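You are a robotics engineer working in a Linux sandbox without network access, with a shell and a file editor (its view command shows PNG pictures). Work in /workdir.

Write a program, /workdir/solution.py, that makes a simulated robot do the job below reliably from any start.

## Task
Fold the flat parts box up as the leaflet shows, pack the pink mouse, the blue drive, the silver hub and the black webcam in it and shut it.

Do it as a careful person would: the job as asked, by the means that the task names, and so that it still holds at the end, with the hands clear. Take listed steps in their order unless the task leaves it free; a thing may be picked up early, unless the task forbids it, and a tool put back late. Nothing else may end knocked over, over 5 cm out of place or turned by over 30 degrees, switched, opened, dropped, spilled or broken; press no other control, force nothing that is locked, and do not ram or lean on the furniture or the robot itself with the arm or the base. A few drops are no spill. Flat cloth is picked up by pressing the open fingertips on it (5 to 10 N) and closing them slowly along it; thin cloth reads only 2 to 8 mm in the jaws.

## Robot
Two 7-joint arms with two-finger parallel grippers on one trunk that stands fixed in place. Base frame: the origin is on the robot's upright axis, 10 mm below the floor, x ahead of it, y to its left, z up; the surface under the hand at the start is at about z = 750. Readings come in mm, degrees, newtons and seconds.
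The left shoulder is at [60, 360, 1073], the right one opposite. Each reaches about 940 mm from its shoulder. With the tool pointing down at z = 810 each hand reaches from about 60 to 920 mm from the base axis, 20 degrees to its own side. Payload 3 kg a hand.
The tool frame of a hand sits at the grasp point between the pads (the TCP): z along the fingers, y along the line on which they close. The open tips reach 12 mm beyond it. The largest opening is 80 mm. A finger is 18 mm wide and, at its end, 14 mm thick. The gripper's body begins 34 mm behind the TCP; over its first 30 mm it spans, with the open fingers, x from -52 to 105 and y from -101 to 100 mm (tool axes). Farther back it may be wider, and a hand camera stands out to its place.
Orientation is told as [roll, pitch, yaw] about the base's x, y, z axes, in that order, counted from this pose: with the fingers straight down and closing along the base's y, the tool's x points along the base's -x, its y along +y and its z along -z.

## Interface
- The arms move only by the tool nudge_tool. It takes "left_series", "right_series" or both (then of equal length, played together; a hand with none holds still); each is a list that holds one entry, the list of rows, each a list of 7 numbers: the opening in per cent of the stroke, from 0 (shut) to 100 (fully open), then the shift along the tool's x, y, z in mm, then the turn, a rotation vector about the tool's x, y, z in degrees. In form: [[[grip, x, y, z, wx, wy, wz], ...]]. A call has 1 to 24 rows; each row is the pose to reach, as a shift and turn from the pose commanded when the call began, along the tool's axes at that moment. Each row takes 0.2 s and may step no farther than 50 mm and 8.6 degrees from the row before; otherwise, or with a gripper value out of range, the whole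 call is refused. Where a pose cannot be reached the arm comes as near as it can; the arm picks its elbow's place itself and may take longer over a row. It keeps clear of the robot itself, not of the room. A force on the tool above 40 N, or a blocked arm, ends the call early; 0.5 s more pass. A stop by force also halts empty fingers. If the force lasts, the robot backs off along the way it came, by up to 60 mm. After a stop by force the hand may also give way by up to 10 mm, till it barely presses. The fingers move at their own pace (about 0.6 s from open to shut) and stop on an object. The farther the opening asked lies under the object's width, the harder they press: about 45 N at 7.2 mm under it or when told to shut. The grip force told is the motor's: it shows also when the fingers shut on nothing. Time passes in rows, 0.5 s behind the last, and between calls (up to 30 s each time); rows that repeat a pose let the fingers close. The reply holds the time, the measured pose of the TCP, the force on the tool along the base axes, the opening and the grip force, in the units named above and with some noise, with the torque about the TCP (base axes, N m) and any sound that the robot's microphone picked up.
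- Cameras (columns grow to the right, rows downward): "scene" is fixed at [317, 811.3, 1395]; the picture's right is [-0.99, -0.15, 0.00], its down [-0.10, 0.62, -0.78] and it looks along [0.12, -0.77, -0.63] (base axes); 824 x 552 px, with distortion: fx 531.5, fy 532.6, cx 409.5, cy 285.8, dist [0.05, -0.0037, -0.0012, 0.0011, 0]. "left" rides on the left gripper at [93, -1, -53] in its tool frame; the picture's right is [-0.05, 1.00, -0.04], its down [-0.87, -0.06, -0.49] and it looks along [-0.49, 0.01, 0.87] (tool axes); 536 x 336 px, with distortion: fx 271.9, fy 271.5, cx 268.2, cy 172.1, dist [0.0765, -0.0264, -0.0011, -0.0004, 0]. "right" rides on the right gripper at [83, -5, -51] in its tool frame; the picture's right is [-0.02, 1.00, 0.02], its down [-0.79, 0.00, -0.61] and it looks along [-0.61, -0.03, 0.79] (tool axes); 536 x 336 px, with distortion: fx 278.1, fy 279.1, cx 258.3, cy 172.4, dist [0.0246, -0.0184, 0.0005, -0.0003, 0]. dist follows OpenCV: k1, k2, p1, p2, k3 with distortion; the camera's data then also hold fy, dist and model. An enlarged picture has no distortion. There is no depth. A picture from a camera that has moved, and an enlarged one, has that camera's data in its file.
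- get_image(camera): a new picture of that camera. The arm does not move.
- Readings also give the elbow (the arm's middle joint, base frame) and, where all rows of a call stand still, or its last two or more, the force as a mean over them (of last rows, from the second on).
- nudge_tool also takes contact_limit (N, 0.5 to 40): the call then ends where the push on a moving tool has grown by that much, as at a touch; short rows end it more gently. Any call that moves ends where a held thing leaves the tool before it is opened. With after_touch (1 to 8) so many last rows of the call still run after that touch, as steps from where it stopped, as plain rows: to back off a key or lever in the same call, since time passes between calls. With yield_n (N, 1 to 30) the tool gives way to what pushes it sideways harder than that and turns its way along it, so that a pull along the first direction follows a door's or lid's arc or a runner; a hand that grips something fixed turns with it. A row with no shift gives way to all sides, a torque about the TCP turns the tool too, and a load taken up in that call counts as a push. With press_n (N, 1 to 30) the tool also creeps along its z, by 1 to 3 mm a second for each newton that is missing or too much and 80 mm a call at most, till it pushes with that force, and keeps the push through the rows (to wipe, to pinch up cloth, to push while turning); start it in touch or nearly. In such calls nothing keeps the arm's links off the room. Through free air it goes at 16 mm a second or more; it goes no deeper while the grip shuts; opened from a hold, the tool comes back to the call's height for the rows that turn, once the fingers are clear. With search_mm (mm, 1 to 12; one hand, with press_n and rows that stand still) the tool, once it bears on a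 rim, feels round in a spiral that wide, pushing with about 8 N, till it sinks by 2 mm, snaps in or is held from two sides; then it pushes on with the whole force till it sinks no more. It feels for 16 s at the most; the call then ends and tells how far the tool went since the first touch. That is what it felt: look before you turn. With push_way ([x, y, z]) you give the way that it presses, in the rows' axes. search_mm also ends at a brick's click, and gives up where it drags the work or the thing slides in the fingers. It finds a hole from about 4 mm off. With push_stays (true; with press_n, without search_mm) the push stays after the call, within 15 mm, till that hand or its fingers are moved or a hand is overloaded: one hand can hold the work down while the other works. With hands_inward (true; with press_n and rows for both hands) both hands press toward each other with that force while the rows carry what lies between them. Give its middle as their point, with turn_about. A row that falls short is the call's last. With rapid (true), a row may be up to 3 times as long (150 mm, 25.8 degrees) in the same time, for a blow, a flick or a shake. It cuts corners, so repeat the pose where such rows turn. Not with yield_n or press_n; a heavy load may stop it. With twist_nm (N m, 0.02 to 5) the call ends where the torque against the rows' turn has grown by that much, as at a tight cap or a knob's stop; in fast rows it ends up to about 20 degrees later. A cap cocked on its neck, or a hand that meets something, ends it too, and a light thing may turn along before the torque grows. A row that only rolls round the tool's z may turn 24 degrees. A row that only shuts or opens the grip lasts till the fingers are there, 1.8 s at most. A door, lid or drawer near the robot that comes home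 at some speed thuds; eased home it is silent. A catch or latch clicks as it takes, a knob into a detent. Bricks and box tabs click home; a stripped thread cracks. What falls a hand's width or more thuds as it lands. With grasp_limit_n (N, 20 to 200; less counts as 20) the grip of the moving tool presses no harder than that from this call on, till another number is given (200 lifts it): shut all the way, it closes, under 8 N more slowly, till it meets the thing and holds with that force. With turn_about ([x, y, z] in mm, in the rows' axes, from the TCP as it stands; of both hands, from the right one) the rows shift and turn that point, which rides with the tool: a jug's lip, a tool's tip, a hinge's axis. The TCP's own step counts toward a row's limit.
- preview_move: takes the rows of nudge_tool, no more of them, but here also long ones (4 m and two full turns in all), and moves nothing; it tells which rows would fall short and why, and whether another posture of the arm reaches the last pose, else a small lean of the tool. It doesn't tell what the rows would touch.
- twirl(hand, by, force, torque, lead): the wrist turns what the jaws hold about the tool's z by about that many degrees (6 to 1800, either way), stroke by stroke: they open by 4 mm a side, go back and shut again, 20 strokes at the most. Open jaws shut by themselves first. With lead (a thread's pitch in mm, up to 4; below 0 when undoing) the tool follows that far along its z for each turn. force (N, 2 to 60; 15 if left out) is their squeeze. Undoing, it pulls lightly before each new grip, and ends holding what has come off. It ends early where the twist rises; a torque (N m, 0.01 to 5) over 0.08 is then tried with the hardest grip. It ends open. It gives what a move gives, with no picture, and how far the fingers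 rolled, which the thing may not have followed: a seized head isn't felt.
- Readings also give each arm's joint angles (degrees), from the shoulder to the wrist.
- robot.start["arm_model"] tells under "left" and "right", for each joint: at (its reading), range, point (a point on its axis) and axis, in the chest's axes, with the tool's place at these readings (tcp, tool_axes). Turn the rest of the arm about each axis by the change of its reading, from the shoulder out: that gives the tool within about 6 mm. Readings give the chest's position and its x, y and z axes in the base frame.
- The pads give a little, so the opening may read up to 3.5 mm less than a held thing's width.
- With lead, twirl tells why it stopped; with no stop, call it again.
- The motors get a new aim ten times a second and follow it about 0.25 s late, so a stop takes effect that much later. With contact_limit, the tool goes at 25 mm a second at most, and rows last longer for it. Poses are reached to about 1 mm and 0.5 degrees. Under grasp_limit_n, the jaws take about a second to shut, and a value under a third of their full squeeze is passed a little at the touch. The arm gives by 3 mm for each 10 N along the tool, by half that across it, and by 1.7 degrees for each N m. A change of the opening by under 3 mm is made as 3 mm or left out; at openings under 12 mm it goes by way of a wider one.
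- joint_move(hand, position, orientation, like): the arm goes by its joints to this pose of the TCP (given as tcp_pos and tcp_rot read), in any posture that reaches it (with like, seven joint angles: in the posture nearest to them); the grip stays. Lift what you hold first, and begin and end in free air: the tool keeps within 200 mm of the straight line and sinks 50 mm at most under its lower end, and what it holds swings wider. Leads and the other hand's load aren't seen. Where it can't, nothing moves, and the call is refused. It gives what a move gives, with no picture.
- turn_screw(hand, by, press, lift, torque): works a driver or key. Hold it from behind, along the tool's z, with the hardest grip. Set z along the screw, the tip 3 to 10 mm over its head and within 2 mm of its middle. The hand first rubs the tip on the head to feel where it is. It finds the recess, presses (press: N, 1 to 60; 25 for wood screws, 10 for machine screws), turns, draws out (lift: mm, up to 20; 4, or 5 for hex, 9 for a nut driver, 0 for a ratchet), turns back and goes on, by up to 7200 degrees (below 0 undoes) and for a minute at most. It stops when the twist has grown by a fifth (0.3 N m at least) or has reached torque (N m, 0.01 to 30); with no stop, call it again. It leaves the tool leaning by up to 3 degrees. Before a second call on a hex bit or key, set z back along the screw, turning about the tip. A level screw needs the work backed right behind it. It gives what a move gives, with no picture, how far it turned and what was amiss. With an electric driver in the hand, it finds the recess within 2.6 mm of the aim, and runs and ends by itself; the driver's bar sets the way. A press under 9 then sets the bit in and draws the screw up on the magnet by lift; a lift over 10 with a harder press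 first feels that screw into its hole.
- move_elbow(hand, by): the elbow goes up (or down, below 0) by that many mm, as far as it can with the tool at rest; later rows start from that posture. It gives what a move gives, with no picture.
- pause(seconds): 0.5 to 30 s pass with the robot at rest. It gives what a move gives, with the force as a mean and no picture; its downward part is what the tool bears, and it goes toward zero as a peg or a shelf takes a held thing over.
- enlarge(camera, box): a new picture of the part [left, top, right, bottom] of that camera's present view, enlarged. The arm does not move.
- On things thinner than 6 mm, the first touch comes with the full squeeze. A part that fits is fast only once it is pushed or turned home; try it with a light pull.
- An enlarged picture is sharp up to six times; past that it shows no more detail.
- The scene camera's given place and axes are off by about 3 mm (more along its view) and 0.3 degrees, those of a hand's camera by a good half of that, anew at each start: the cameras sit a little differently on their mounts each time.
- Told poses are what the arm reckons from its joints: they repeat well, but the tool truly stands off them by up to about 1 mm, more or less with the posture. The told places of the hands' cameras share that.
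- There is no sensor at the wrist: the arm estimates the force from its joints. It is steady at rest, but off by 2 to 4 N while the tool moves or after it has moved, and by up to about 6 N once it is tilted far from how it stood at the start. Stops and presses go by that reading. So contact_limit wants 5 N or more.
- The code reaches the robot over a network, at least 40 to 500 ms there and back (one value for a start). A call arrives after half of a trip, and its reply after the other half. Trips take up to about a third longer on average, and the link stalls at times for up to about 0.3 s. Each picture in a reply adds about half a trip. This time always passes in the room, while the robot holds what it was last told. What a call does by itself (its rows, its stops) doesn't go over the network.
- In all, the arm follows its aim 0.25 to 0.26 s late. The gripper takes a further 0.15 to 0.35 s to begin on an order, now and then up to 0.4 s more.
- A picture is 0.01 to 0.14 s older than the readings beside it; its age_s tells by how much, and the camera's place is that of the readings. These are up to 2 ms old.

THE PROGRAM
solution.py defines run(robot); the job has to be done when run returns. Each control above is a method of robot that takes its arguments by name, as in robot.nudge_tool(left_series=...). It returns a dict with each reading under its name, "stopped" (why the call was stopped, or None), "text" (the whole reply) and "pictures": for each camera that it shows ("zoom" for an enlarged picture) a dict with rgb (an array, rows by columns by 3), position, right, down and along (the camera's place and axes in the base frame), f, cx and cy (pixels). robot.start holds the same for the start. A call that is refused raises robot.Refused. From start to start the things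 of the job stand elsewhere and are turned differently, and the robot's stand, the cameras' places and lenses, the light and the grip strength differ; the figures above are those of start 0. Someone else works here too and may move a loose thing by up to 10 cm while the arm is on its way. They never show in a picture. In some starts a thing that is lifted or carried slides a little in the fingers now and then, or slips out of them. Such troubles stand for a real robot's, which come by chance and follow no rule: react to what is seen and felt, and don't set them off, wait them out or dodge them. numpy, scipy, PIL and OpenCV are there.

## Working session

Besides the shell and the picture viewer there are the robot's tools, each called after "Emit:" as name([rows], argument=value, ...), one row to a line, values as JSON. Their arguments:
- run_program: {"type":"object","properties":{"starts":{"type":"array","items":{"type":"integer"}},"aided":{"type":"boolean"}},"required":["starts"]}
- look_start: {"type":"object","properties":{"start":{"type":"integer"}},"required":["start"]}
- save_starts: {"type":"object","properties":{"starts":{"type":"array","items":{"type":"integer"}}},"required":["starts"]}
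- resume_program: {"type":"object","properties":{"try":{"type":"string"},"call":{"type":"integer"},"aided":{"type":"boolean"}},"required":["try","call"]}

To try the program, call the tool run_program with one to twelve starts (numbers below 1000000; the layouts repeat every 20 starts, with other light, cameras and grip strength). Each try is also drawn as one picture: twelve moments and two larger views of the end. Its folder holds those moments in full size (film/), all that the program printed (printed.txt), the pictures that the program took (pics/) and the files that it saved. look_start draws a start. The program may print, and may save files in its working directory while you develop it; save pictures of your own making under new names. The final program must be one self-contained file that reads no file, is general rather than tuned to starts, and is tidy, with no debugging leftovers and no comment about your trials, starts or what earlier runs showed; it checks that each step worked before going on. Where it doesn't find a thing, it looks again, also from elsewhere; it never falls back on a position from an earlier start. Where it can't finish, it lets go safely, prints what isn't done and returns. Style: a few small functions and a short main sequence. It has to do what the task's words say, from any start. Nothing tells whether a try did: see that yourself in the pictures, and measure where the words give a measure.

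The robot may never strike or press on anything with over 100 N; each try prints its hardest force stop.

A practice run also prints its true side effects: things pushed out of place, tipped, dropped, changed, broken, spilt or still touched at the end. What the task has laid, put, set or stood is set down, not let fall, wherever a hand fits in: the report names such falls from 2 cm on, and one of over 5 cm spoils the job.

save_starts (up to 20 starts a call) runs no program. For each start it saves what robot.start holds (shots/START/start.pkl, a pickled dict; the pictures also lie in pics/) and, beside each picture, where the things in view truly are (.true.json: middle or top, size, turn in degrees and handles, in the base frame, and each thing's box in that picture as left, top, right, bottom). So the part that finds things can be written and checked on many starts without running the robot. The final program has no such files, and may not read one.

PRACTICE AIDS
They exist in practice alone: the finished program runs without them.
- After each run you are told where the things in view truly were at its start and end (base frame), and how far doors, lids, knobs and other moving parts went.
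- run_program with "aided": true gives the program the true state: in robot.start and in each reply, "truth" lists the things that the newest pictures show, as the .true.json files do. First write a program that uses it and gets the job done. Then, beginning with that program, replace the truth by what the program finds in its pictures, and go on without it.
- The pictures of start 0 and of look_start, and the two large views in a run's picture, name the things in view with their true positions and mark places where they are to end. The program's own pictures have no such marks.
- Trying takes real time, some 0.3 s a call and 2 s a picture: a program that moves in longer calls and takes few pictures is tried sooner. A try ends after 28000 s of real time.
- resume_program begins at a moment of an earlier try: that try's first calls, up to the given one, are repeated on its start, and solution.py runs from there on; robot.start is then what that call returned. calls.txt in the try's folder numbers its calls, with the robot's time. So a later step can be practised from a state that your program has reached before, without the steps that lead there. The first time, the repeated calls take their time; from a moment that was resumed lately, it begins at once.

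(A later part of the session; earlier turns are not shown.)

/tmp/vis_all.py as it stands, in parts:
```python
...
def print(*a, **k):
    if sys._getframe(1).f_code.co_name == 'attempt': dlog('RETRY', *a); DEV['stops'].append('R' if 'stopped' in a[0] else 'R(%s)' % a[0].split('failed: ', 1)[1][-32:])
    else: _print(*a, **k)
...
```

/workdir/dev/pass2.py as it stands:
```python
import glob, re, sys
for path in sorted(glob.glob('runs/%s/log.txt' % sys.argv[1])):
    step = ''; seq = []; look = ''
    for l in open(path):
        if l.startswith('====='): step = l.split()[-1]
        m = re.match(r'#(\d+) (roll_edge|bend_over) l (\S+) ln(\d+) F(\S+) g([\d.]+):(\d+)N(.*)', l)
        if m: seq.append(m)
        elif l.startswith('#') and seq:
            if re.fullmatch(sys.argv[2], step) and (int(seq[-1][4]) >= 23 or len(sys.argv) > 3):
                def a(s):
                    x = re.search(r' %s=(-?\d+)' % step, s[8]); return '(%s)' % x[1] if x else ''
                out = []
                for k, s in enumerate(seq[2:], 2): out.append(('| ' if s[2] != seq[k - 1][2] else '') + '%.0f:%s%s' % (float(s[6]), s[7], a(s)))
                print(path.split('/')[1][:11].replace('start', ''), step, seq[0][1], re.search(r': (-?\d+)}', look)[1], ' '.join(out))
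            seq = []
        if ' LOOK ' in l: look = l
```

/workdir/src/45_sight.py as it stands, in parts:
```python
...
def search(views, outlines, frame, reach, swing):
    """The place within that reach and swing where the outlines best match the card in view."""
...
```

Emit:
run_program(starts=[48,62,72,60,64,75], aided=true)

```text
start 48: the program ran to its end; ended at 653 s after 432 calls; force stops 2, the hardest at 50 N; side effects: the hand isn't clear of sp box; picture: runs/116_start48/film.png
truly, at the start (base frame, mm): flat parts box middle [523.0, 68.0, 740.0], turned -2.0 degrees; pink mouse middle [435.0, -171.0, 755.0], turned -10.0 degrees; flat parts box inside top [523.0, 70.0, 741.0], turned -2.0 degrees; blue drive middle [351.0, -318.0, 747.0], turned -82.0 degrees; silver hub middle [607.0, -319.0, 747.0], turned 142.0 degrees; black webcam middle [309.0, -136.0, 752.0], turned -48.0 degrees; box leaflet middle [819.0, 76.0, 871.0], turned -94.0 degrees; flat parts box right back ear middle [650.0, 167.0, 740.0], turned to 0.0 degrees (shut 90.0, open 0.0); flat parts box right side middle [647.0, 64.0, 740.0], turned to 0.0 degrees (shut 90.0, open 0.0); flat parts box back wall middle [527.0, 172.0, 740.0], turned to -0.0 degrees (shut 90.0, open 0.0); flat parts box right lid wing middle [644.0, 270.0, 740.0], turned to 0.0 degrees (shut 90.0, open 0.0); flat parts box right front ear middle [643.0, -43.0, 740.0], turned to -0.0 degrees (shut 90.0, open 0.0); flat parts box lid middle [530.0, 271.0, 740.0], turned to 0.0 degrees (shut 90.0, open 0.0); flat parts box front wall middle [519.0, -36.0, 740.0], turned to -0.0 degrees (shut 90.0, open 0.0); flat parts box wall top middle [518.0, -62.0, 740.0], turned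 to -0.0 degrees (shut 90.0, open 0.0); flat parts box inner wall middle [517.0, -87.0, 740.0], turned to 0.0 degrees (shut 90.0, open 0.0)
truly, at the end (base frame, mm): flat parts box middle [491.0, 68.0, 740.0], turned -3.0 degrees; pink mouse middle [435.0, -171.0, 755.0], turned -10.0 degrees; flat parts box inside top [491.0, 70.0, 741.0], turned -3.0 degrees; blue drive middle [351.0, -318.0, 747.0], turned -82.0 degrees; silver hub middle [607.0, -319.0, 747.0], turned 142.0 degrees; black webcam middle [309.0, -136.0, 752.0], turned -48.0 degrees; flat parts box right side middle [615.0, 62.0, 743.0], turned to 8.7 degrees (shut 90.0, open 0.0); flat parts box right back ear middle [619.0, 166.0, 744.0], turned to 0.5 degrees (shut 90.0, open 0.0); flat parts box right front ear middle [609.0, -44.0, 743.0], turned to 0.2 degrees (shut 90.0, open 0.0); flat parts box back wall middle [496.0, 172.0, 740.0], turned to -0.0 degrees (shut 90.0, open 0.0); flat parts box front wall middle [486.0, -36.0, 740.0], turned to 0.1 degrees (shut 90.0, open 0.0); flat parts box wall top middle [484.0, -62.0, 740.0], turned to -0.0 degrees (shut 90.0, open 0.0); flat parts box inner wall middle [483.0, -87.0, 740.0], turned to -0.0 degrees (shut 90.0, open 0.0); flat parts box right lid wing middle [615.0, 269.0, 740.0], turned to 0.6 degrees (shut 90.0, open 0.0); box leaflet middle [819.0, 76.0, 871.0], turned -94.0 degrees; flat parts box lid middle [501.0, 271.0, 740.0], turned to 0.0 degrees (shut 90.0, open 0.0)
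truly, parts that move: flat parts box right back ear turns from 90 (shut) to 0 (open) degrees: 0 at the start, 0 to 0.6 on the way, 0.5 at the end; flat parts box right side turns from 90 (shut) to 0 (open) degrees: 0 at the start, -0.1 to 51.5 on the way, 8.7 at the end; flat parts box back wall turns from 90 (shut) to 0 (open) degrees: -0 at the start, -0 to 0.3 on the way, -0 at the end; flat parts box right lid wing turns from 90 (shut) to 0 (open) degrees: 0 at the start, 0 to 0.6 on the way, 0.6 at the end; flat parts box right front ear turns from 90 (shut) to 0 (open) degrees: -0 at the start, -0 to 0.2 on the way, 0.2 at the end; flat parts box lid turns from 90 (shut) to 0 (open) degrees: 0 at the start, -0.1 to 0 on the way, 0 at the end; flat parts box front wall turns from 90 (shut) to 0 (open) degrees: -0 at the start, -0 to 0.4 on the way, 0.1 at the end; flat parts box wall top turns from 90 (shut) to 0 (open) degrees: -0 at the start, -0 to -0 on the way, -0 at the end
(25, 5, 8, 44, 20) 6/0!50(21) 44/15(14) 8/8(9) 8/8(12)
(25, 2, 6, 44, 20) 21/5!40(5) 8/8(8) 8/8(7) 48/20(6)
(25, 2, 6, 22, 28) 43/18(6) 49/21(5) 49/19(6) 50/22(4)
(18, 2, 6, 22, 28) 50/22(4) 9/9(12) 46/17(11) 52/23(6)
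(18, 2, 6, 44, 20) 8/8(12) 8/8(14) 8/8(9) 9/9(8)

start 62: the program ran to its end; ended at 749 s after 421 calls; force stops 4, the hardest at 43 N; side effects: the hand isn't clear of sp box; picture: runs/116_start62/film.png
truly, at the start (base frame, mm): flat parts box middle [616.0, 100.0, 738.0], turned 21.0 degrees; pink mouse middle [461.0, -157.0, 752.0], turned -139.0 degrees; flat parts box inside top [616.0, 102.0, 740.0], turned 21.0 degrees; blue drive middle [570.0, -201.0, 745.0], turned -138.0 degrees; silver hub middle [607.0, -281.0, 745.0], turned -22.0 degrees; black webcam middle [425.0, -291.0, 750.0], turned -49.0 degrees; flat parts box back wall middle [580.0, 198.0, 738.0], turned to -0.0 degrees (shut 90.0, open 0.0); flat parts box front wall middle [653.0, 2.0, 738.0], turned to -0.0 degrees (shut 90.0, open 0.0); flat parts box right side middle [733.0, 144.0, 738.0], turned to 0.0 degrees (shut 90.0, open 0.0); flat parts box left side middle [500.0, 56.0, 738.0], turned to 0.0 degrees (shut 90.0, open 0.0); flat parts box wall top middle [662.0, -22.0, 738.0], turned to -0.0 degrees (shut 90.0, open 0.0); flat parts box right back ear middle [696.0, 241.0, 738.0], turned to 0.0 degrees (shut 90.0, open 0.0); flat parts box right front ear middle [770.0, 44.0, 738.0], turned to -0.0 degrees (shut 90.0, open 0.0); flat parts box inner wall middle [671.0, -46.0, 738.0], turned to 0.0 degrees (shut 90.0, open 0.0); flat parts box left back ear middle [464.0, 153.0, 738.0], turned to 0.0 degrees (shut 90.0, open 0.0); flat parts box left front ear middle [538.0, -44.0, 738.0], turned to -0.0 degrees (shut 90.0, open 0.0)
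truly, at the end (base frame, mm): flat parts box middle [595.0, 90.0, 739.0], turned 23.0 degrees; pink mouse middle [461.0, -157.0, 752.0], turned -139.0 degrees; flat parts box inside top [594.0, 92.0, 740.0], turned 23.0 degrees; blue drive middle [570.0, -201.0, 745.0], turned -138.0 degrees; silver hub middle [607.0, -281.0, 745.0], turned -22.0 degrees; black webcam middle [425.0, -291.0, 750.0], turned -49.0 degrees; flat parts box right side middle [710.0, 138.0, 742.0], turned to 8.2 degrees (shut 90.0, open 0.0); flat parts box right back ear middle [670.0, 233.0, 742.0], turned to 0.5 degrees (shut 90.0, open 0.0); flat parts box right front ear middle [750.0, 39.0, 742.0], turned to 0.2 degrees (shut 90.0, open 0.0); flat parts box back wall middle [555.0, 186.0, 739.0], turned to -0.0 degrees (shut 90.0, open 0.0); flat parts box front wall middle [635.0, -6.0, 739.0], turned to 0.1 degrees (shut 90.0, open 0.0); flat parts box wall top middle [645.0, -30.0, 739.0], turned to -0.0 degrees (shut 90.0, open 0.0); flat parts box inner wall middle [655.0, -54.0, 739.0], turned to -0.0 degrees (shut 90.0, open 0.0); flat parts box right lid wing middle [622.0, 324.0, 739.0], turned to 0.5 degrees (shut 90.0, open 0.0); box leaflet middle [933.0, 114.0, 870.0], turned -95.0 degrees; flat parts box lid middle [517.0, 278.0, 739.0], turned to -0.0 degrees (shut 90.0, open 0.0)
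truly, parts that move: flat parts box back wall turns from 90 (shut) to 0 (open) degrees: -0 at the start, -0 to 0.2 on the way, -0 at the end; flat parts box front wall turns from 90 (shut) to 0 (open) degrees: -0 at the start, -0 to 0.4 on the way, 0.1 at the end; flat parts box right side turns from 90 (shut) to 0 (open) degrees: 0 at the start, -0.1 to 49.7 on the way, 8.2 at the end; flat parts box left side turns from 90 (shut) to 0 (open) degrees: 0 at the start, 0 to 0.3 on the way, 0.2 at the end; flat parts box wall top turns from 90 (shut) to 0 (open) degrees: -0 at the start, -0 to -0 on the way, -0 at the end; flat parts box right back ear turns from 90 (shut) to 0 (open) degrees: 0 at the start, 0 to 0.6 on the way, 0.5 at the end; flat parts box right front ear turns from 90 (shut) to 0 (open) degrees: -0 at the start, -0 to 0.2 on the way, 0.2 at the end; flat parts box inner wall turns from 90 (shut) to 0 (open) degrees: 0 at the start, 0 to 0 on the way, -0 at the end
(25, 5, 8, 44, 20) 1/1!43(10) 8/8(8) 8/8(4) 8/8(5)
(25, 2, 6, 44, 20) 36/14(9) 8/8(5) 8/8(8) 8/8!40(8)
(25, 2, 6, 22, 28) 47/20(6) 49/21(6) 8/8(4) 48/20(7)
(18, 2, 6, 22, 28) 43/18!40(4) 50/22(7) 8/8(11) 9/9(11)
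(18, 2, 6, 44, 20) 8/8!40(4) 8/8(9) 8/8(6) 8/8(9)

start 72: the program ran to its end; ended at 589 s after 404 calls; force stops 5, the hardest at 56 N; side effects: the hand isn't clear of sp box; picture: runs/116_start72/film.png
truly, at the start (base frame, mm): flat parts box middle [391.0, 219.0, 740.0], turned 3.0 degrees; pink mouse middle [449.0, -101.0, 755.0], turned -125.0 degrees; flat parts box inside top [391.0, 221.0, 741.0], turned 3.0 degrees; blue drive middle [458.0, -7.0, 747.0], turned -22.0 degrees; silver hub middle [618.0, -48.0, 747.0], turned -4.0 degrees; black webcam middle [589.0, 109.0, 752.0], turned 20.0 degrees; flat parts box right lid wing middle [495.0, 430.0, 740.0], turned to 0.0 degrees (shut 90.0, open 0.0); flat parts box right back ear middle [510.0, 328.0, 740.0], turned to 0.0 degrees (shut 90.0, open 0.0); box leaflet middle [767.0, 303.0, 871.0], turned -76.0 degrees; flat parts box lid middle [381.0, 422.0, 740.0], turned to 0.0 degrees (shut 90.0, open 0.0); flat parts box lid flap middle [377.0, 516.0, 740.0], turned to 0.0 degrees (shut 90.0, open 0.0); flat parts box back wall middle [386.0, 323.0, 740.0], turned to -0.0 degrees (shut 90.0, open 0.0); flat parts box right side middle [515.0, 225.0, 740.0], turned to 0.0 degrees (shut 90.0, open 0.0); flat parts box left lid wing middle [267.0, 420.0, 740.0], turned to 0.0 degrees (shut 90.0, open 0.0)
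truly, at the end (base frame, mm): flat parts box middle [362.0, 216.0, 740.0], turned 4.0 degrees; flat parts box inside top [362.0, 217.0, 742.0], turned 4.0 degrees; blue drive middle [458.0, -7.0, 747.0], turned -22.0 degrees; silver hub middle [618.0, -48.0, 747.0], turned -4.0 degrees; black webcam middle [589.0, 109.0, 752.0], turned 20.0 degrees; flat parts box right side middle [486.0, 223.0, 743.0], turned to 8.6 degrees (shut 90.0, open 0.0); flat parts box right front ear middle [492.0, 117.0, 744.0], turned to 0.6 degrees (shut 90.0, open 0.0); flat parts box right back ear middle [479.0, 327.0, 743.0], turned to 0.3 degrees (shut 90.0, open 0.0); flat parts box front wall middle [369.0, 112.0, 740.0], turned to 0.0 degrees (shut 90.0, open 0.0); flat parts box wall top middle [370.0, 86.0, 740.0], turned to -0.0 degrees (shut 90.0, open 0.0); flat parts box inner wall middle [372.0, 60.0, 740.0], turned to -0.0 degrees (shut 90.0, open 0.0); flat parts box back wall middle [355.0, 320.0, 740.0], turned to -0.0 degrees (shut 90.0, open 0.0); flat parts box right lid wing middle [463.0, 429.0, 740.0], turned to 0.6 degrees (shut 90.0, open 0.0); flat parts box left side middle [238.0, 208.0, 740.0], turned to 0.2 degrees (shut 90.0, open 0.0); flat parts box left front ear middle [245.0, 101.0, 740.0], turned to 0.1 degrees (shut 90.0, open 0.0); flat parts box lid middle [349.0, 418.0, 740.0], turned to 0.0 degrees (shut 90.0, open 0.0)
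truly, parts that move: flat parts box right lid wing turns from 90 (shut) to 0 (open) degrees: 0 at the start, 0 to 0.6 on the way, 0.6 at the end; flat parts box right back ear turns from 90 (shut) to 0 (open) degrees: 0 at the start, 0 to 0.3 on the way, 0.3 at the end; flat parts box lid turns from 90 (shut) to 0 (open) degrees: 0 at the start, 0 to 0 on the way, 0 at the end; flat parts box lid flap turns from 90 (shut) to 0 (open) degrees: 0 at the start, 0 to 0 on the way, 0 at the end; flat parts box back wall turns from 90 (shut) to 0 (open) degrees: -0 at the start, -0 to 0.2 on the way, -0 at the end; flat parts box right side turns from 90 (shut) to 0 (open) degrees: 0 at the start, -0.1 to 50.4 on the way, 8.6 at the end; flat parts box left lid wing turns from 90 (shut) to 0 (open) degrees: 0 at the start, 0 to 0 on the way, 0 at the end; flat parts box left back ear turns from 90 (shut) to 0 (open) degrees: 0 at the start, 0 to 0 on the way, 0 at the end
(25, 5, 8, 44, 20) 1/1!56(11) 8/8(11) 8/8(15) 8/8!41(4)
(25, 2, 6, 44, 20) 36/13(4) 8/8(13) 8/8(10) 31/14!40(9)
(25, 2, 6, 22, 28) 48/21(4) 49/21(3) 49/20(5) 8/8!48(5)
(18, 2, 6, 22, 28) 50/21(6) 50/22(5) 17/14!40(8) 48/20(5)
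(18, 2, 6, 44, 20) 8/8(11) 9/9(10) 9/9(13) 9/9(12)

start 60: the program ran to its end; ended at 596 s after 425 calls; force stops 3, the hardest at 44 N; side effects: the hand isn't clear of sp box; picture: runs/116_start60/film.png
truly, at the start (base frame, mm): flat parts box middle [424.0, 130.0, 751.0], turned -9.0 degrees; pink mouse middle [537.0, -290.0, 766.0], turned 94.0 degrees; flat parts box inside top [424.0, 132.0, 753.0], turned -9.0 degrees; blue drive middle [433.0, -289.0, 758.0], turned -172.0 degrees; silver hub middle [449.0, -140.0, 758.0], turned -151.0 degrees; black webcam middle [539.0, -172.0, 763.0], turned -101.0 degrees; flat parts box right back ear middle [563.0, 213.0, 751.0], turned to 0.0 degrees (shut 90.0, open 0.0); flat parts box right side middle [547.0, 111.0, 751.0], turned to 0.0 degrees (shut 90.0, open 0.0); flat parts box right lid wing middle [569.0, 316.0, 751.0], turned to 0.0 degrees (shut 90.0, open 0.0); box leaflet middle [754.0, 41.0, 882.0], turned -108.0 degrees; flat parts box back wall middle [440.0, 233.0, 751.0], turned to -0.0 degrees (shut 90.0, open 0.0); flat parts box inner wall middle [400.0, -23.0, 751.0], turned to 0.0 degrees (shut 90.0, open 0.0); flat parts box lid middle [456.0, 331.0, 751.0], turned to 0.0 degrees (shut 90.0, open 0.0); flat parts box wall top middle [404.0, 2.0, 751.0], turned to -0.0 degrees (shut 90.0, open 0.0); flat parts box right front ear middle [530.0, 5.0, 751.0], turned to -0.0 degrees (shut 90.0, open 0.0); flat parts box front wall middle [408.0, 27.0, 751.0], turned to -0.0 degrees (shut 90.0, open 0.0)
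truly, at the end (base frame, mm): flat parts box middle [403.0, 130.0, 751.0], turned -8.0 degrees; pink mouse middle [537.0, -290.0, 766.0], turned 94.0 degrees; flat parts box inside top [403.0, 132.0, 753.0], turned -8.0 degrees; blue drive middle [433.0, -289.0, 758.0], turned -172.0 degrees; black webcam middle [539.0, -172.0, 763.0], turned -101.0 degrees; flat parts box right side middle [526.0, 112.0, 755.0], turned to 8.5 degrees (shut 90.0, open 0.0); flat parts box right back ear middle [541.0, 215.0, 755.0], turned to 0.6 degrees (shut 90.0, open 0.0); flat parts box right front ear middle [510.0, 7.0, 755.0], turned to 0.3 degrees (shut 90.0, open 0.0); flat parts box back wall middle [418.0, 233.0, 751.0], turned to -0.0 degrees (shut 90.0, open 0.0); flat parts box front wall middle [388.0, 27.0, 751.0], turned to 0.1 degrees (shut 90.0, open 0.0); flat parts box wall top middle [384.0, 2.0, 751.0], turned to -0.0 degrees (shut 90.0, open 0.0); flat parts box inner wall middle [380.0, -24.0, 751.0], turned to -0.0 degrees (shut 90.0, open 0.0); flat parts box right lid wing middle [546.0, 318.0, 751.0], turned to 0.6 degrees (shut 90.0, open 0.0); flat parts box lid middle [433.0, 331.0, 751.0], turned to 0.0 degrees (shut 90.0, open 0.0); flat parts box left side middle [280.0, 149.0, 751.0], turned to 0.1 degrees (shut 90.0, open 0.0); box leaflet middle [754.0, 41.0, 882.0], turned -108.0 degrees
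truly, parts that move: flat parts box right back ear turns from 90 (shut) to 0 (open) degrees: 0 at the start, 0 to 0.6 on the way, 0.6 at the end; flat parts box right side turns from 90 (shut) to 0 (open) degrees: 0 at the start, -0.1 to 51 on the way, 8.5 at the end; flat parts box right lid wing turns from 90 (shut) to 0 (open) degrees: 0 at the start, 0 to 0.6 on the way, 0.6 at the end; flat parts box back wall turns from 90 (shut) to 0 (open) degrees: -0 at the start, -0 to 0.3 on the way, -0 at the end; flat parts box inner wall turns from 90 (shut) to 0 (open) degrees: 0 at the start, 0 to 0 on the way, -0 at the end; flat parts box lid turns from 90 (shut) to 0 (open) degrees: 0 at the start, -0.1 to 0 on the way, 0 at the end; flat parts box wall top turns from 90 (shut) to 0 (open) degrees: -0 at the start, -0 to -0 on the way, -0 at the end; flat parts box right front ear turns from 90 (shut) to 0 (open) degrees: -0 at the start, -0 to 0.3 on the way, 0.3 at the end
(25, 5, 8, 44, 20) 37/14(6) 8/8(7) 8/8(8) 8/8(2)
(25, 2, 6, 44, 20) 6/6!44(3) 8/8!41(3) 8/8(4) 8/8(1)
(25, 2, 6, 22, 28) 48/20(5) 49/21(4) 49/21(4) 49/20(6)
(18, 2, 6, 22, 28) 49/20(6) 51/22(4) 9/9(9) 9/9!40(2)
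(18, 2, 6, 44, 20) 8/8(9) 9/9(11) 8/8(10) 8/8(8)

start 64: the program ran to its end; ended at 681 s after 458 calls; force stops 1, the hardest at 40 N; side effects: the hand isn't clear of sp box; picture: runs/116_start64/film.png
truly, at the start (base frame, mm): flat parts box middle [688.0, 201.0, 740.0], turned -8.0 degrees; pink mouse middle [567.0, -206.0, 755.0], turned 26.0 degrees; flat parts box inside top [688.0, 202.0, 742.0], turned -8.0 degrees; blue drive middle [813.0, -132.0, 747.0], turned 157.0 degrees; silver hub middle [558.0, -102.0, 748.0], turned -19.0 degrees; black webcam middle [678.0, -19.0, 751.0], turned -13.0 degrees; flat parts box left side middle [565.0, 218.0, 740.0], turned to 0.0 degrees (shut 90.0, open 0.0); flat parts box left back ear middle [580.0, 321.0, 740.0], turned to 0.0 degrees (shut 90.0, open 0.0); flat parts box back wall middle [703.0, 304.0, 740.0], turned to -0.0 degrees (shut 90.0, open 0.0); flat parts box left front ear middle [550.0, 112.0, 740.0], turned to -0.0 degrees (shut 90.0, open 0.0); flat parts box left lid wing middle [604.0, 421.0, 740.0], turned to 0.0 degrees (shut 90.0, open 0.0); flat parts box front wall middle [673.0, 97.0, 740.0], turned to -0.0 degrees (shut 90.0, open 0.0); flat parts box wall top middle [669.0, 72.0, 740.0], turned to -0.0 degrees (shut 90.0, open 0.0); flat parts box lid middle [717.0, 402.0, 740.0], turned to 0.0 degrees (shut 90.0, open 0.0); flat parts box inner wall middle [666.0, 47.0, 740.0], turned to 0.0 degrees (shut 90.0, open 0.0); flat parts box right side middle [811.0, 183.0, 740.0], turned to 0.0 degrees (shut 90.0, open 0.0)
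truly, at the end (base frame, mm): flat parts box middle [647.0, 204.0, 740.0], turned -8.0 degrees; pink mouse middle [567.0, -206.0, 755.0], turned 26.0 degrees; flat parts box inside top [647.0, 206.0, 742.0], turned -8.0 degrees; blue drive middle [813.0, -132.0, 747.0], turned 157.0 degrees; silver hub middle [558.0, -102.0, 748.0], turned -19.0 degrees; black webcam middle [678.0, -19.0, 751.0], turned -13.0 degrees; flat parts box right side middle [770.0, 188.0, 744.0], turned to 8.4 degrees (shut 90.0, open 0.0); flat parts box right back ear middle [783.0, 290.0, 744.0], turned to 0.6 degrees (shut 90.0, open 0.0); flat parts box back wall middle [661.0, 307.0, 740.0], turned to 0.0 degrees (shut 90.0, open 0.0); flat parts box right front ear middle [756.0, 82.0, 744.0], turned to 0.1 degrees (shut 90.0, open 0.0); flat parts box front wall middle [633.0, 100.0, 740.0], turned to 0.1 degrees (shut 90.0, open 0.0); flat parts box right lid wing middle [787.0, 393.0, 740.0], turned to 0.6 degrees (shut 90.0, open 0.0); flat parts box wall top middle [630.0, 75.0, 740.0], turned to -0.0 degrees (shut 90.0, open 0.0); flat parts box lid middle [674.0, 405.0, 740.0], turned to -0.0 degrees (shut 90.0, open 0.0); flat parts box inner wall middle [627.0, 50.0, 740.0], turned to 0.0 degrees (shut 90.0, open 0.0); box leaflet middle [994.0, 211.0, 871.0], turned -113.0 degrees
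truly, parts that move: flat parts box left side turns from 90 (shut) to 0 (open) degrees: 0 at the start, 0 to 0.1 on the way, 0.1 at the end; flat parts box left back ear turns from 90 (shut) to 0 (open) degrees: 0 at the start, 0 to 0 on the way, 0 at the end; flat parts box back wall turns from 90 (shut) to 0 (open) degrees: -0 at the start, -0 to 0.3 on the way, 0 at the end; flat parts box left front ear turns from 90 (shut) to 0 (open) degrees: -0 at the start, -0 to -0 on the way, 0 at the end; flat parts box left lid wing turns from 90 (shut) to 0 (open) degrees: 0 at the start, 0 to 0 on the way, 0 at the end; flat parts box front wall turns from 90 (shut) to 0 (open) degrees: -0 at the start, -0 to 0.1 on the way, 0.1 at the end; flat parts box wall top turns from 90 (shut) to 0 (open) degrees: -0 at the start, -0 to -0 on the way, -0 at the end; flat parts box lid turns from 90 (shut) to 0 (open) degrees: 0 at the start, -0.1 to 0 on the way, -0 at the end
(25, 5, 8, 44, 20) 38/14(8) 8/8(5) 8/8(6) 8/8(12)
(25, 2, 6, 44, 20) 7/7(5) 8/8(8) 8/8(9) 8/8!40(2)
(25, 2, 6, 22, 28) 49/21(4) 50/21(6) 50/20(6) 51/22(5)
(18, 2, 6, 22, 28) 9/9(10) 8/8(9) 9/9(9) 9/9(9)
(18, 2, 6, 44, 20) 8/8(11) 8/8(7) 8/8(12) 8/8(8)

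start 75: the program ran to its end; ended at 757 s after 425 calls; force stops 4, the hardest at 55 N; side effects: the hand isn't clear of sp box; picture: runs/116_start75/film.png
truly, at the start (base frame, mm): flat parts box middle [583.0, 200.0, 748.0], turned 56.0 degrees; pink mouse middle [664.0, -153.0, 760.0], turned 27.0 degrees; flat parts box inside top [581.0, 201.0, 749.0], turned 56.0 degrees; blue drive middle [748.0, -90.0, 755.0], turned -114.0 degrees; silver hub middle [642.0, -46.0, 756.0], turned 67.0 degrees; black webcam middle [508.0, -176.0, 759.0], turned 42.0 degrees; flat parts box right side middle [653.0, 302.0, 748.0], turned to -0.0 degrees (shut 90.0, open 0.0); flat parts box front wall middle [669.0, 141.0, 748.0], turned to -0.0 degrees (shut 90.0, open 0.0); flat parts box right front ear middle [741.0, 242.0, 748.0], turned to -0.0 degrees (shut 90.0, open 0.0); flat parts box right back ear middle [567.0, 361.0, 748.0], turned to 0.0 degrees (shut 90.0, open 0.0); flat parts box back wall middle [497.0, 259.0, 748.0], turned to -0.0 degrees (shut 90.0, open 0.0); flat parts box wall top middle [690.0, 126.0, 748.0], turned to -0.0 degrees (shut 90.0, open 0.0); flat parts box inner wall middle [711.0, 112.0, 748.0], turned to 0.0 degrees (shut 90.0, open 0.0); flat parts box left side middle [513.0, 97.0, 748.0], turned to 0.0 degrees (shut 90.0, open 0.0); box leaflet middle [904.0, 196.0, 879.0], turned -86.0 degrees; flat parts box left front ear middle [601.0, 37.0, 748.0], turned to 0.0 degrees (shut 90.0, open 0.0)
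truly, at the end (base frame, mm): flat parts box middle [582.0, 184.0, 748.0], turned 61.0 degrees; pink mouse middle [664.0, -153.0, 760.0], turned 27.0 degrees; flat parts box inside top [580.0, 185.0, 749.0], turned 61.0 degrees; blue drive middle [748.0, -90.0, 755.0], turned -114.0 degrees; silver hub middle [642.0, -46.0, 756.0], turned 67.0 degrees; black webcam middle [508.0, -176.0, 759.0], turned 42.0 degrees; flat parts box right side middle [642.0, 292.0, 751.0], turned to 8.1 degrees (shut 90.0, open 0.0); flat parts box right back ear middle [552.0, 342.0, 751.0], turned to 0.7 degrees (shut 90.0, open 0.0); flat parts box right front ear middle [735.0, 239.0, 751.0], turned to 0.2 degrees (shut 90.0, open 0.0); flat parts box back wall middle [491.0, 235.0, 748.0], turned to 0.0 degrees (shut 90.0, open 0.0); flat parts box front wall middle [672.0, 133.0, 748.0], turned to 0.1 degrees (shut 90.0, open 0.0); flat parts box right lid wing middle [458.0, 385.0, 748.0], turned to 0.6 degrees (shut 90.0, open 0.0); flat parts box lid middle [404.0, 284.0, 748.0], turned to -0.0 degrees (shut 90.0, open 0.0); flat parts box left side middle [521.0, 76.0, 748.0], turned to 0.1 degrees (shut 90.0, open 0.0); flat parts box left back ear middle [430.0, 127.0, 748.0], turned to 0.1 degrees (shut 90.0, open 0.0); flat parts box left front ear middle [614.0, 23.0, 748.0], turned to 0.0 degrees (shut 90.0, open 0.0)
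truly, parts that move: flat parts box right side turns from 90 (shut) to 0 (open) degrees: -0 at the start, -0.1 to 47.9 on the way, 8.1 at the end; flat parts box front wall turns from 90 (shut) to 0 (open) degrees: -0 at the start, -0 to 0.1 on the way, 0.1 at the end; flat parts box right front ear turns from 90 (shut) to 0 (open) degrees: -0 at the start, -0 to 0.3 on the way, 0.2 at the end; flat parts box right back ear turns from 90 (shut) to 0 (open) degrees: 0 at the start, 0 to 0.8 on the way, 0.7 at the end; flat parts box back wall turns from 90 (shut) to 0 (open) degrees: -0 at the start, -0 to 0.2 on the way, 0 at the end; flat parts box wall top turns from 90 (shut) to 0 (open) degrees: -0 at the start, -0 to -0 on the way, -0 at the end; flat parts box inner wall turns from 90 (shut) to 0 (open) degrees: 0 at the start, 0 to 0 on the way, -0 at the end; flat parts box left side turns from 90 (shut) to 0 (open) degrees: 0 at the start, 0 to 0.1 on the way, 0.1 at the end
(25, 5, 8, 44, 20) 5/0!55(20) 8/8(5) 8/8(6) 8/8(4)
(25, 2, 6, 44, 20) 35/13(7) 8/8(6) 8/8(4) 8/8!40(4)
(25, 2, 6, 22, 28) 8/8!45(4) 47/20(5) 8/8!40(4) 48/20(5)
(18, 2, 6, 22, 28) 47/21(6) 8/8(9) 8/8(4) 9/9(10)
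(18, 2, 6, 44, 20) 8/8(8) 8/8(6) 8/8(5) 8/8(6)
```

```bash
cd /workdir && cat > dev/ex.py <<'E'
import glob,re,sys
for path in sorted(glob.glob('runs/%s/log.txt'%sys.argv[1])):
    v=None; out=[]
    def flush():
        if out and re.fullmatch(sys.argv[2],v): print(path.split('/')[1][9:],'V'+v,' | '.join(out))
    for l in open(path):
        m=re.search(r"LOOK \{'V': (\d+)",l)
        if m: flush(); v=m[1]; out=[]
        m=re.match(r'#(\d+) roll\w* l (\S+) ln(\d+) F(\S+) g([\d.]+):(\d+)N(.*)',l)
        if m and v is not None:
            a=re.search(r' \w+=(-?\d+)',m[7]); F=m[4].split(',')
            out.append('%s F%s,%s %s:%s%s'%(m[3],F[0],F[2],m[5],m[6],'(%s)'%a[1] if a else ''))
        if '!!' in l: out.append('STOP')
    flush()
E
python3 dev/ex.py '116_start64' '[0-3]' | cut -c1-260 | head -12;  python3 dev/ex.py '116_start7*' '2' | cut -c1-260
```

```text
Traceback (most recent call last):
  File "/workdir/dev/ex.py", line 8, in <module>
    if m: flush(); v=m[1]; out=[]
          ~~~~~^^
  File "/workdir/dev/ex.py", line 5, in flush
    if out and re.fullmatch(sys.argv[2],v): print(path.split('/')[1][9:],'V'+v,' | '.join(out))
               ~~~~~~~~~~~~^^^^^^^^^^^^^^^
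TypeError: expected string or bytes-like object, got 'NoneType'
Traceback (most recent call last):
  File "/workdir/dev/ex.py", line 8, in <module>
    if m: flush(); v=m[1]; out=[]
          ~~~~~^^
  File "/workdir/dev/ex.py", line 5, in flush
    if out and re.fullmatch(sys.argv[2],v): print(path.split('/')[1][9:],'V'+v,' | '.join(out))
               ~~~~~~~~~~~~^^^^^^^^^^^^^^^
TypeError: expected string or bytes-like object, got 'NoneType'
```

```bash
cd /workdir && sed -i 's/if out and re.fullmatch/if out and v and re.fullmatch/' dev/ex.py; python3 dev/ex.py '116_start64' '[0-3]' | cut -c1-260 | head -10;  python3 dev/ex.py '116_start7*' '2' | cut -c1-260
```

```text
64 V0 2 F2,1 73.0:0 | 2 F-13,26 72.8:0 | 2 F-9,25 71.7:7 | 2 F6,20 70.4:15 | 2 F3,20 70.4:18(6) | 6 F2,26 69.7:19(13) | 11 F3,26 68.9:15(22) | 17 F3,26 66.9:18(32) | 20 F4,26 64.5:17(38)
64 V1 2 F1,3 72.4:1(1) | 0 F-11,26 71.1:0 | 0 F-10,24 71.1:0 | 0 F1,22 67.1:0 | 0 F7,23 66.2:9 | 2 F6,24 62.9:0(3) | 7 F1,26 56.3:0(7) | 12 F3,28 49.9:0 | 17 F4,27 43.3:0 | 20 F5,26 37.4:0
64 V2 2 F0,0 52.8:0 | 2 F-9,25 51.9:8 | 2 F-6,24 51.0:14 | 2 F-4,23 50.6:12(13) | 8 F-1,23 50.4:11(20) | 12 F-0,26 49.9:10(26) | 18 F1,26 48.6:14(33) | 23 F4,27 47.5:10(41) | 28 F1,27 45.8:12(49)
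64 V3 2 F1,3 52.8:1(1) | 1 F-8,18 51.7:0 | 1 F-1,15 47.5:0 | 1 F5,16 45.1:3 | 0 F6,17 42.9:4 | 1 F7,18 39.8:4 | 3 F3,19 35.4:0(3) | 8 F4,18 31.7:0(9) | 13 F3,19 26.0:0 | 18 F5,18 21.6:0 | 23 F3,19 15.4:0 | 28 F2,18 8.8:0
64 V0 2 F1,5 71.9:1(0) | 0 F-10,26 72.8:0 | 0 F-5,23 69.3:0 | 0 F5,23 67.3:3 | 0 F9,23 64.2:4 | 0 F9,25 61.6:4 | 2 F4,24 54.1:0(4) | 7 F5,25 47.5:0(8) | 12 F1,27 43.6:0 | 18 F6,24 42.9:0 | 20 F6,25 42.7:0
64 V1 1 F1,4 72.8:1(0) | 0 F-11,26 71.5:0 | 0 F-8,23 71.5:0 | 0 F3,21 67.8:4 | 0 F7,23 64.7:4 | 0 F8,24 61.8:5 | 2 F5,24 57.0:0(3) | 7 F5,26 53.0:0(8) | 12 F3,27 46.6:0 | 18 F7,26 39.8:0 | 20 F6,25 34.1:0
64 V2 2 F1,2 51.9:0 | 2 F-7,24 51.7:7 | 2 F-7,24 50.6:10 | 2 F-1,25 50.4:9(14) | 7 F-2,25 50.2:8(20) | 13 F1,26 49.3:16(27) | 18 F3,26 48.4:12(34) | 23 F3,28 47.3:8(42) | 29 F4,27 44.2:11(50)
64 V3 2 F1,3 50.8:0(1) | 1 F-8,18 49.5:0 | 1 F-4,17 46.6:0 | 1 F3,15 44.0:2 | 0 F5,17 42.0:3 | 0 F7,18 40.0:4 | 3 F1,20 35.6:0(3) | 8 F3,19 31.9:0(8) | 13 F3,19 27.7:0 | 18 F3,20 21.6:0 | 23 F5,18 15.2:0 | 29 F5,17 9.7:0
64 V0 1 F1,3 73.3:1(0) | 0 F-8,24 71.9:0 | 0 F-3,22 68.2:0 | 0 F3,23 68.2:0 | 0 F8,23 64.0:4 | 0 F9,25 61.6:6 | 2 F4,24 53.5:0(4) | 7 F1,25 44.2:0(8) | 12 F3,25 43.8:0 | 17 F5,25 43.1:0 | 20 F5,25 42.9:0
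64 V1 1 F1,3 73.0:1(1) | 0 F-9,25 71.7:0 | 0 F-9,25 71.7:0 | 0 F4,23 66.9:0 | 0 F7,23 65.3:6 | 0 F9,24 61.8:6 | 3 F7,24 57.0:0(4) | 7 F6,26 52.8:0(8) | 12 F3,27 46.9:0 | 17 F4,26 40.5:0 | 20 F4,26 33.9:0
72 V2 2 F2,-1 51.2:0 | 2 F-4,25 52.3:3 | 2 F-4,25 50.6:8 | 2 F-5,24 50.4:7(14) | 7 F-1,26 50.2:7(19) | 12 F2,27 49.4:16(26) | 17 F3,27 48.5:14(33) | 22 F7,27 47.5:9(40) | 28 F5,32 45.8:14(48)
72 V2 2 F1,1 52.1:0 | 2 F-7,27 52.5:2 | 2 F-3,26 50.8:9 | 2 F-1,25 50.6:8(13) | 7 F0,23 50.2:8(20) | 12 F2,26 49.6:14(26) | 17 F5,28 48.5:11(34) | 23 F4,25 47.5:8(41) | 28 F3,32 45.8:13(49)
72 V2 2 F1,1 52.1:0 | 2 F-6,23 52.3:1 | 2 F-6,25 50.6:7 | 2 F1,25 50.4:6(14) | 7 F3,24 50.0:6(20) | 12 F5,28 49.4:13(26) | 17 F7,26 48.3:9(34) | 22 F4,24 47.2:7(41) | 28 F5,26 44.9:12(49)
72 V2 2 F2,5 51.7:1(1) | 1 F-2,25 51.0:0 | 1 F1,24 48.3:0 | 0 F9,24 46.2:4 | 0 F8,23 42.4:4 | 1 F11,25 39.7:4 | 3 F6,25 34.4:0(3) | 8 F7,27 28.1:0(8) | 13 F10,26 21.0:0 | 16 F2,7 16.6:0 | STOP
75 V2 2 F-1,-0 52.1:0 | 2 F-3,24 52.2:0 | 3 F0,-0 51.9:0 | STOP
75 V2 2 F-0,-2 50.0:0 | 2 F-3,24 50.4:1 | 2 F-4,24 49.6:9 | 2 F0,24 48.8:15(14) | 7 F2,26 48.5:14(19) | 12 F5,26 48.1:12(26) | 17 F6,27 47.3:10(32) | 22 F7,29 45.8:18(40) | 27 F8,29 44.5:12(47)
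75 V2 2 F1,3 50.4:1(0) | 1 F-3,24 50.0:0 | 1 F0,25 47.1:1 | 1 F6,23 44.8:3 | 1 F9,24 43.1:5 | 1 F10,25 39.3:5 | 1 F-0,-0 35.3:0 | STOP
75 V2 2 F-0,-2 50.7:0 | 2 F-3,27 50.9:1 | 2 F-2,25 50.4:9 | 2 F1,23 50.0:7(14) | 7 F1,25 49.0:18(20) | 12 F5,28 48.5:16(26) | 17 F8,27 47.7:12(33) | 22 F9,26 46.7:9(40) | 27 F6,30 44.8:13(48)
```

```bash
cd /workdir && python3 dev/pass2.py '115_start6[02]' 'rs|rw|f' | cut -c1-420; python3 dev/pass2.py '115_start77' 'rs|rw|f' | cut -c1-420
```

```text
115_60 rs 78 15 78:2 74:1 73:9 73:9 72:12(27) 70:13(37) 68:6(46) 63:7(58) 58:6(71)
115_60 rs 102 34 78:2 76:7(37) 76:9(35) 74:12(43) 70:7(54) 64:9(68) 57:4(82) 54:0(87) | 46:0(97) 42:0(101) 39:0(107) 38:0 34:0(114) 31:0(118) 28:0(126)
115_60 rw 528 19 70:2 68:7 68:7 67:12(27) 64:12(38) 61:9(51) 56:5(64) 47:0(85)
115_60 rw 551 43 66:4 66:3 59:2(54) 49:2(77) 43:0(94) 36:0(109) 36:0(111) | 30:0(121) 27:0(128) 24:0(136) 20:0(144) 20:0 15:0(153) 11:0(159) 9:0(163)
115_60 f 746 15 70:2 69:8 69:8 68:12(27) 66:13(37) 56:0(22) 55:0 48:0
115_60 f 786 21 70:1 68:6 68:7 67:12(33) 63:9(44) 60:8(56) 54:5(71) 45:1(89)
115_60 f 809 44 65:0 62:0(47) 59:1(51) 55:0(57) 55:0 49:0(72) 40:1(97) 34:2(114) 33:0(116) 33:0
115_62 rs 109 13 79:1 74:2 73:9 73:9 72:16(24) 71:11(33) 68:11(43) 60:0 57:0(54)
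115_62 rs 133 24 77:1 75:5 75:6 72:13(36) 64:0(40) 62:4(46) 59:3(56) 52:0(72)
115_62 rs 172 36 78:3 76:8(38) 77:10(36) 67:0(40) 60:8(58) 55:9(71) 48:6(84) | 42:6(94) 39:4(100) 35:3(105) 32:2(109) 28:2(114)
115_62 rw 673 16 70:4 71:5 68:6(21) 67:9(32) 64:9(44) 55:4(47) 52:3(58)
115_62 rw 710 29 69:2 67:7 68:7 65:9(39) 61:9(51) 55:6(68) 46:0(88) 39:0(102) | 33:0(111) 30:0(116) 27:1(124) 24:0(131) 21:0(139) 18:0(146) 14:0(153) 14:0 9:0(162) 12:0(158) 5:9(165)
115_77 rs 60 12 78:0 74:2 74:7 74:7 73:12(23) 71:9(31) 68:8(42) 64:7(53) 60:4(64)
115_77 rs 83 30 78:1 76:6 76:7 74:7(41) 69:10(53) 60:2(62) 56:1(73) 52:0(81) | 46:0(89) 42:0(93) 39:0(97) 39:0 34:0(105) 30:0(110) 26:0(116)
115_77 rw 494 14 70:2 68:4 68:4 67:7(25) 63:8(36) 60:8(48) 57:6(60) 50:0(35)
115_77 rw 517 36 68:2 66:6 67:7 64:10(44) 56:0 53:4(56) 44:0(77) 37:0(93) | 32:0(101) 32:0 27:0(109) 23:0(115) 22:0 19:2(125) 16:2(135) 13:2(144) 11:4(148) 10:13 10:25 10:24
115_77 f 663 13 70:1 69:5 69:5 68:10(27) 64:9(38) 60:7(51) 57:5(63) 57:12(65)
115_77 f 685 35 68:2 64:1(40) 61:1(43) 58:0(46) 58:1 52:1(63) 43:3(87) 39:0(101) 32:0(118) 31:0(120)
```

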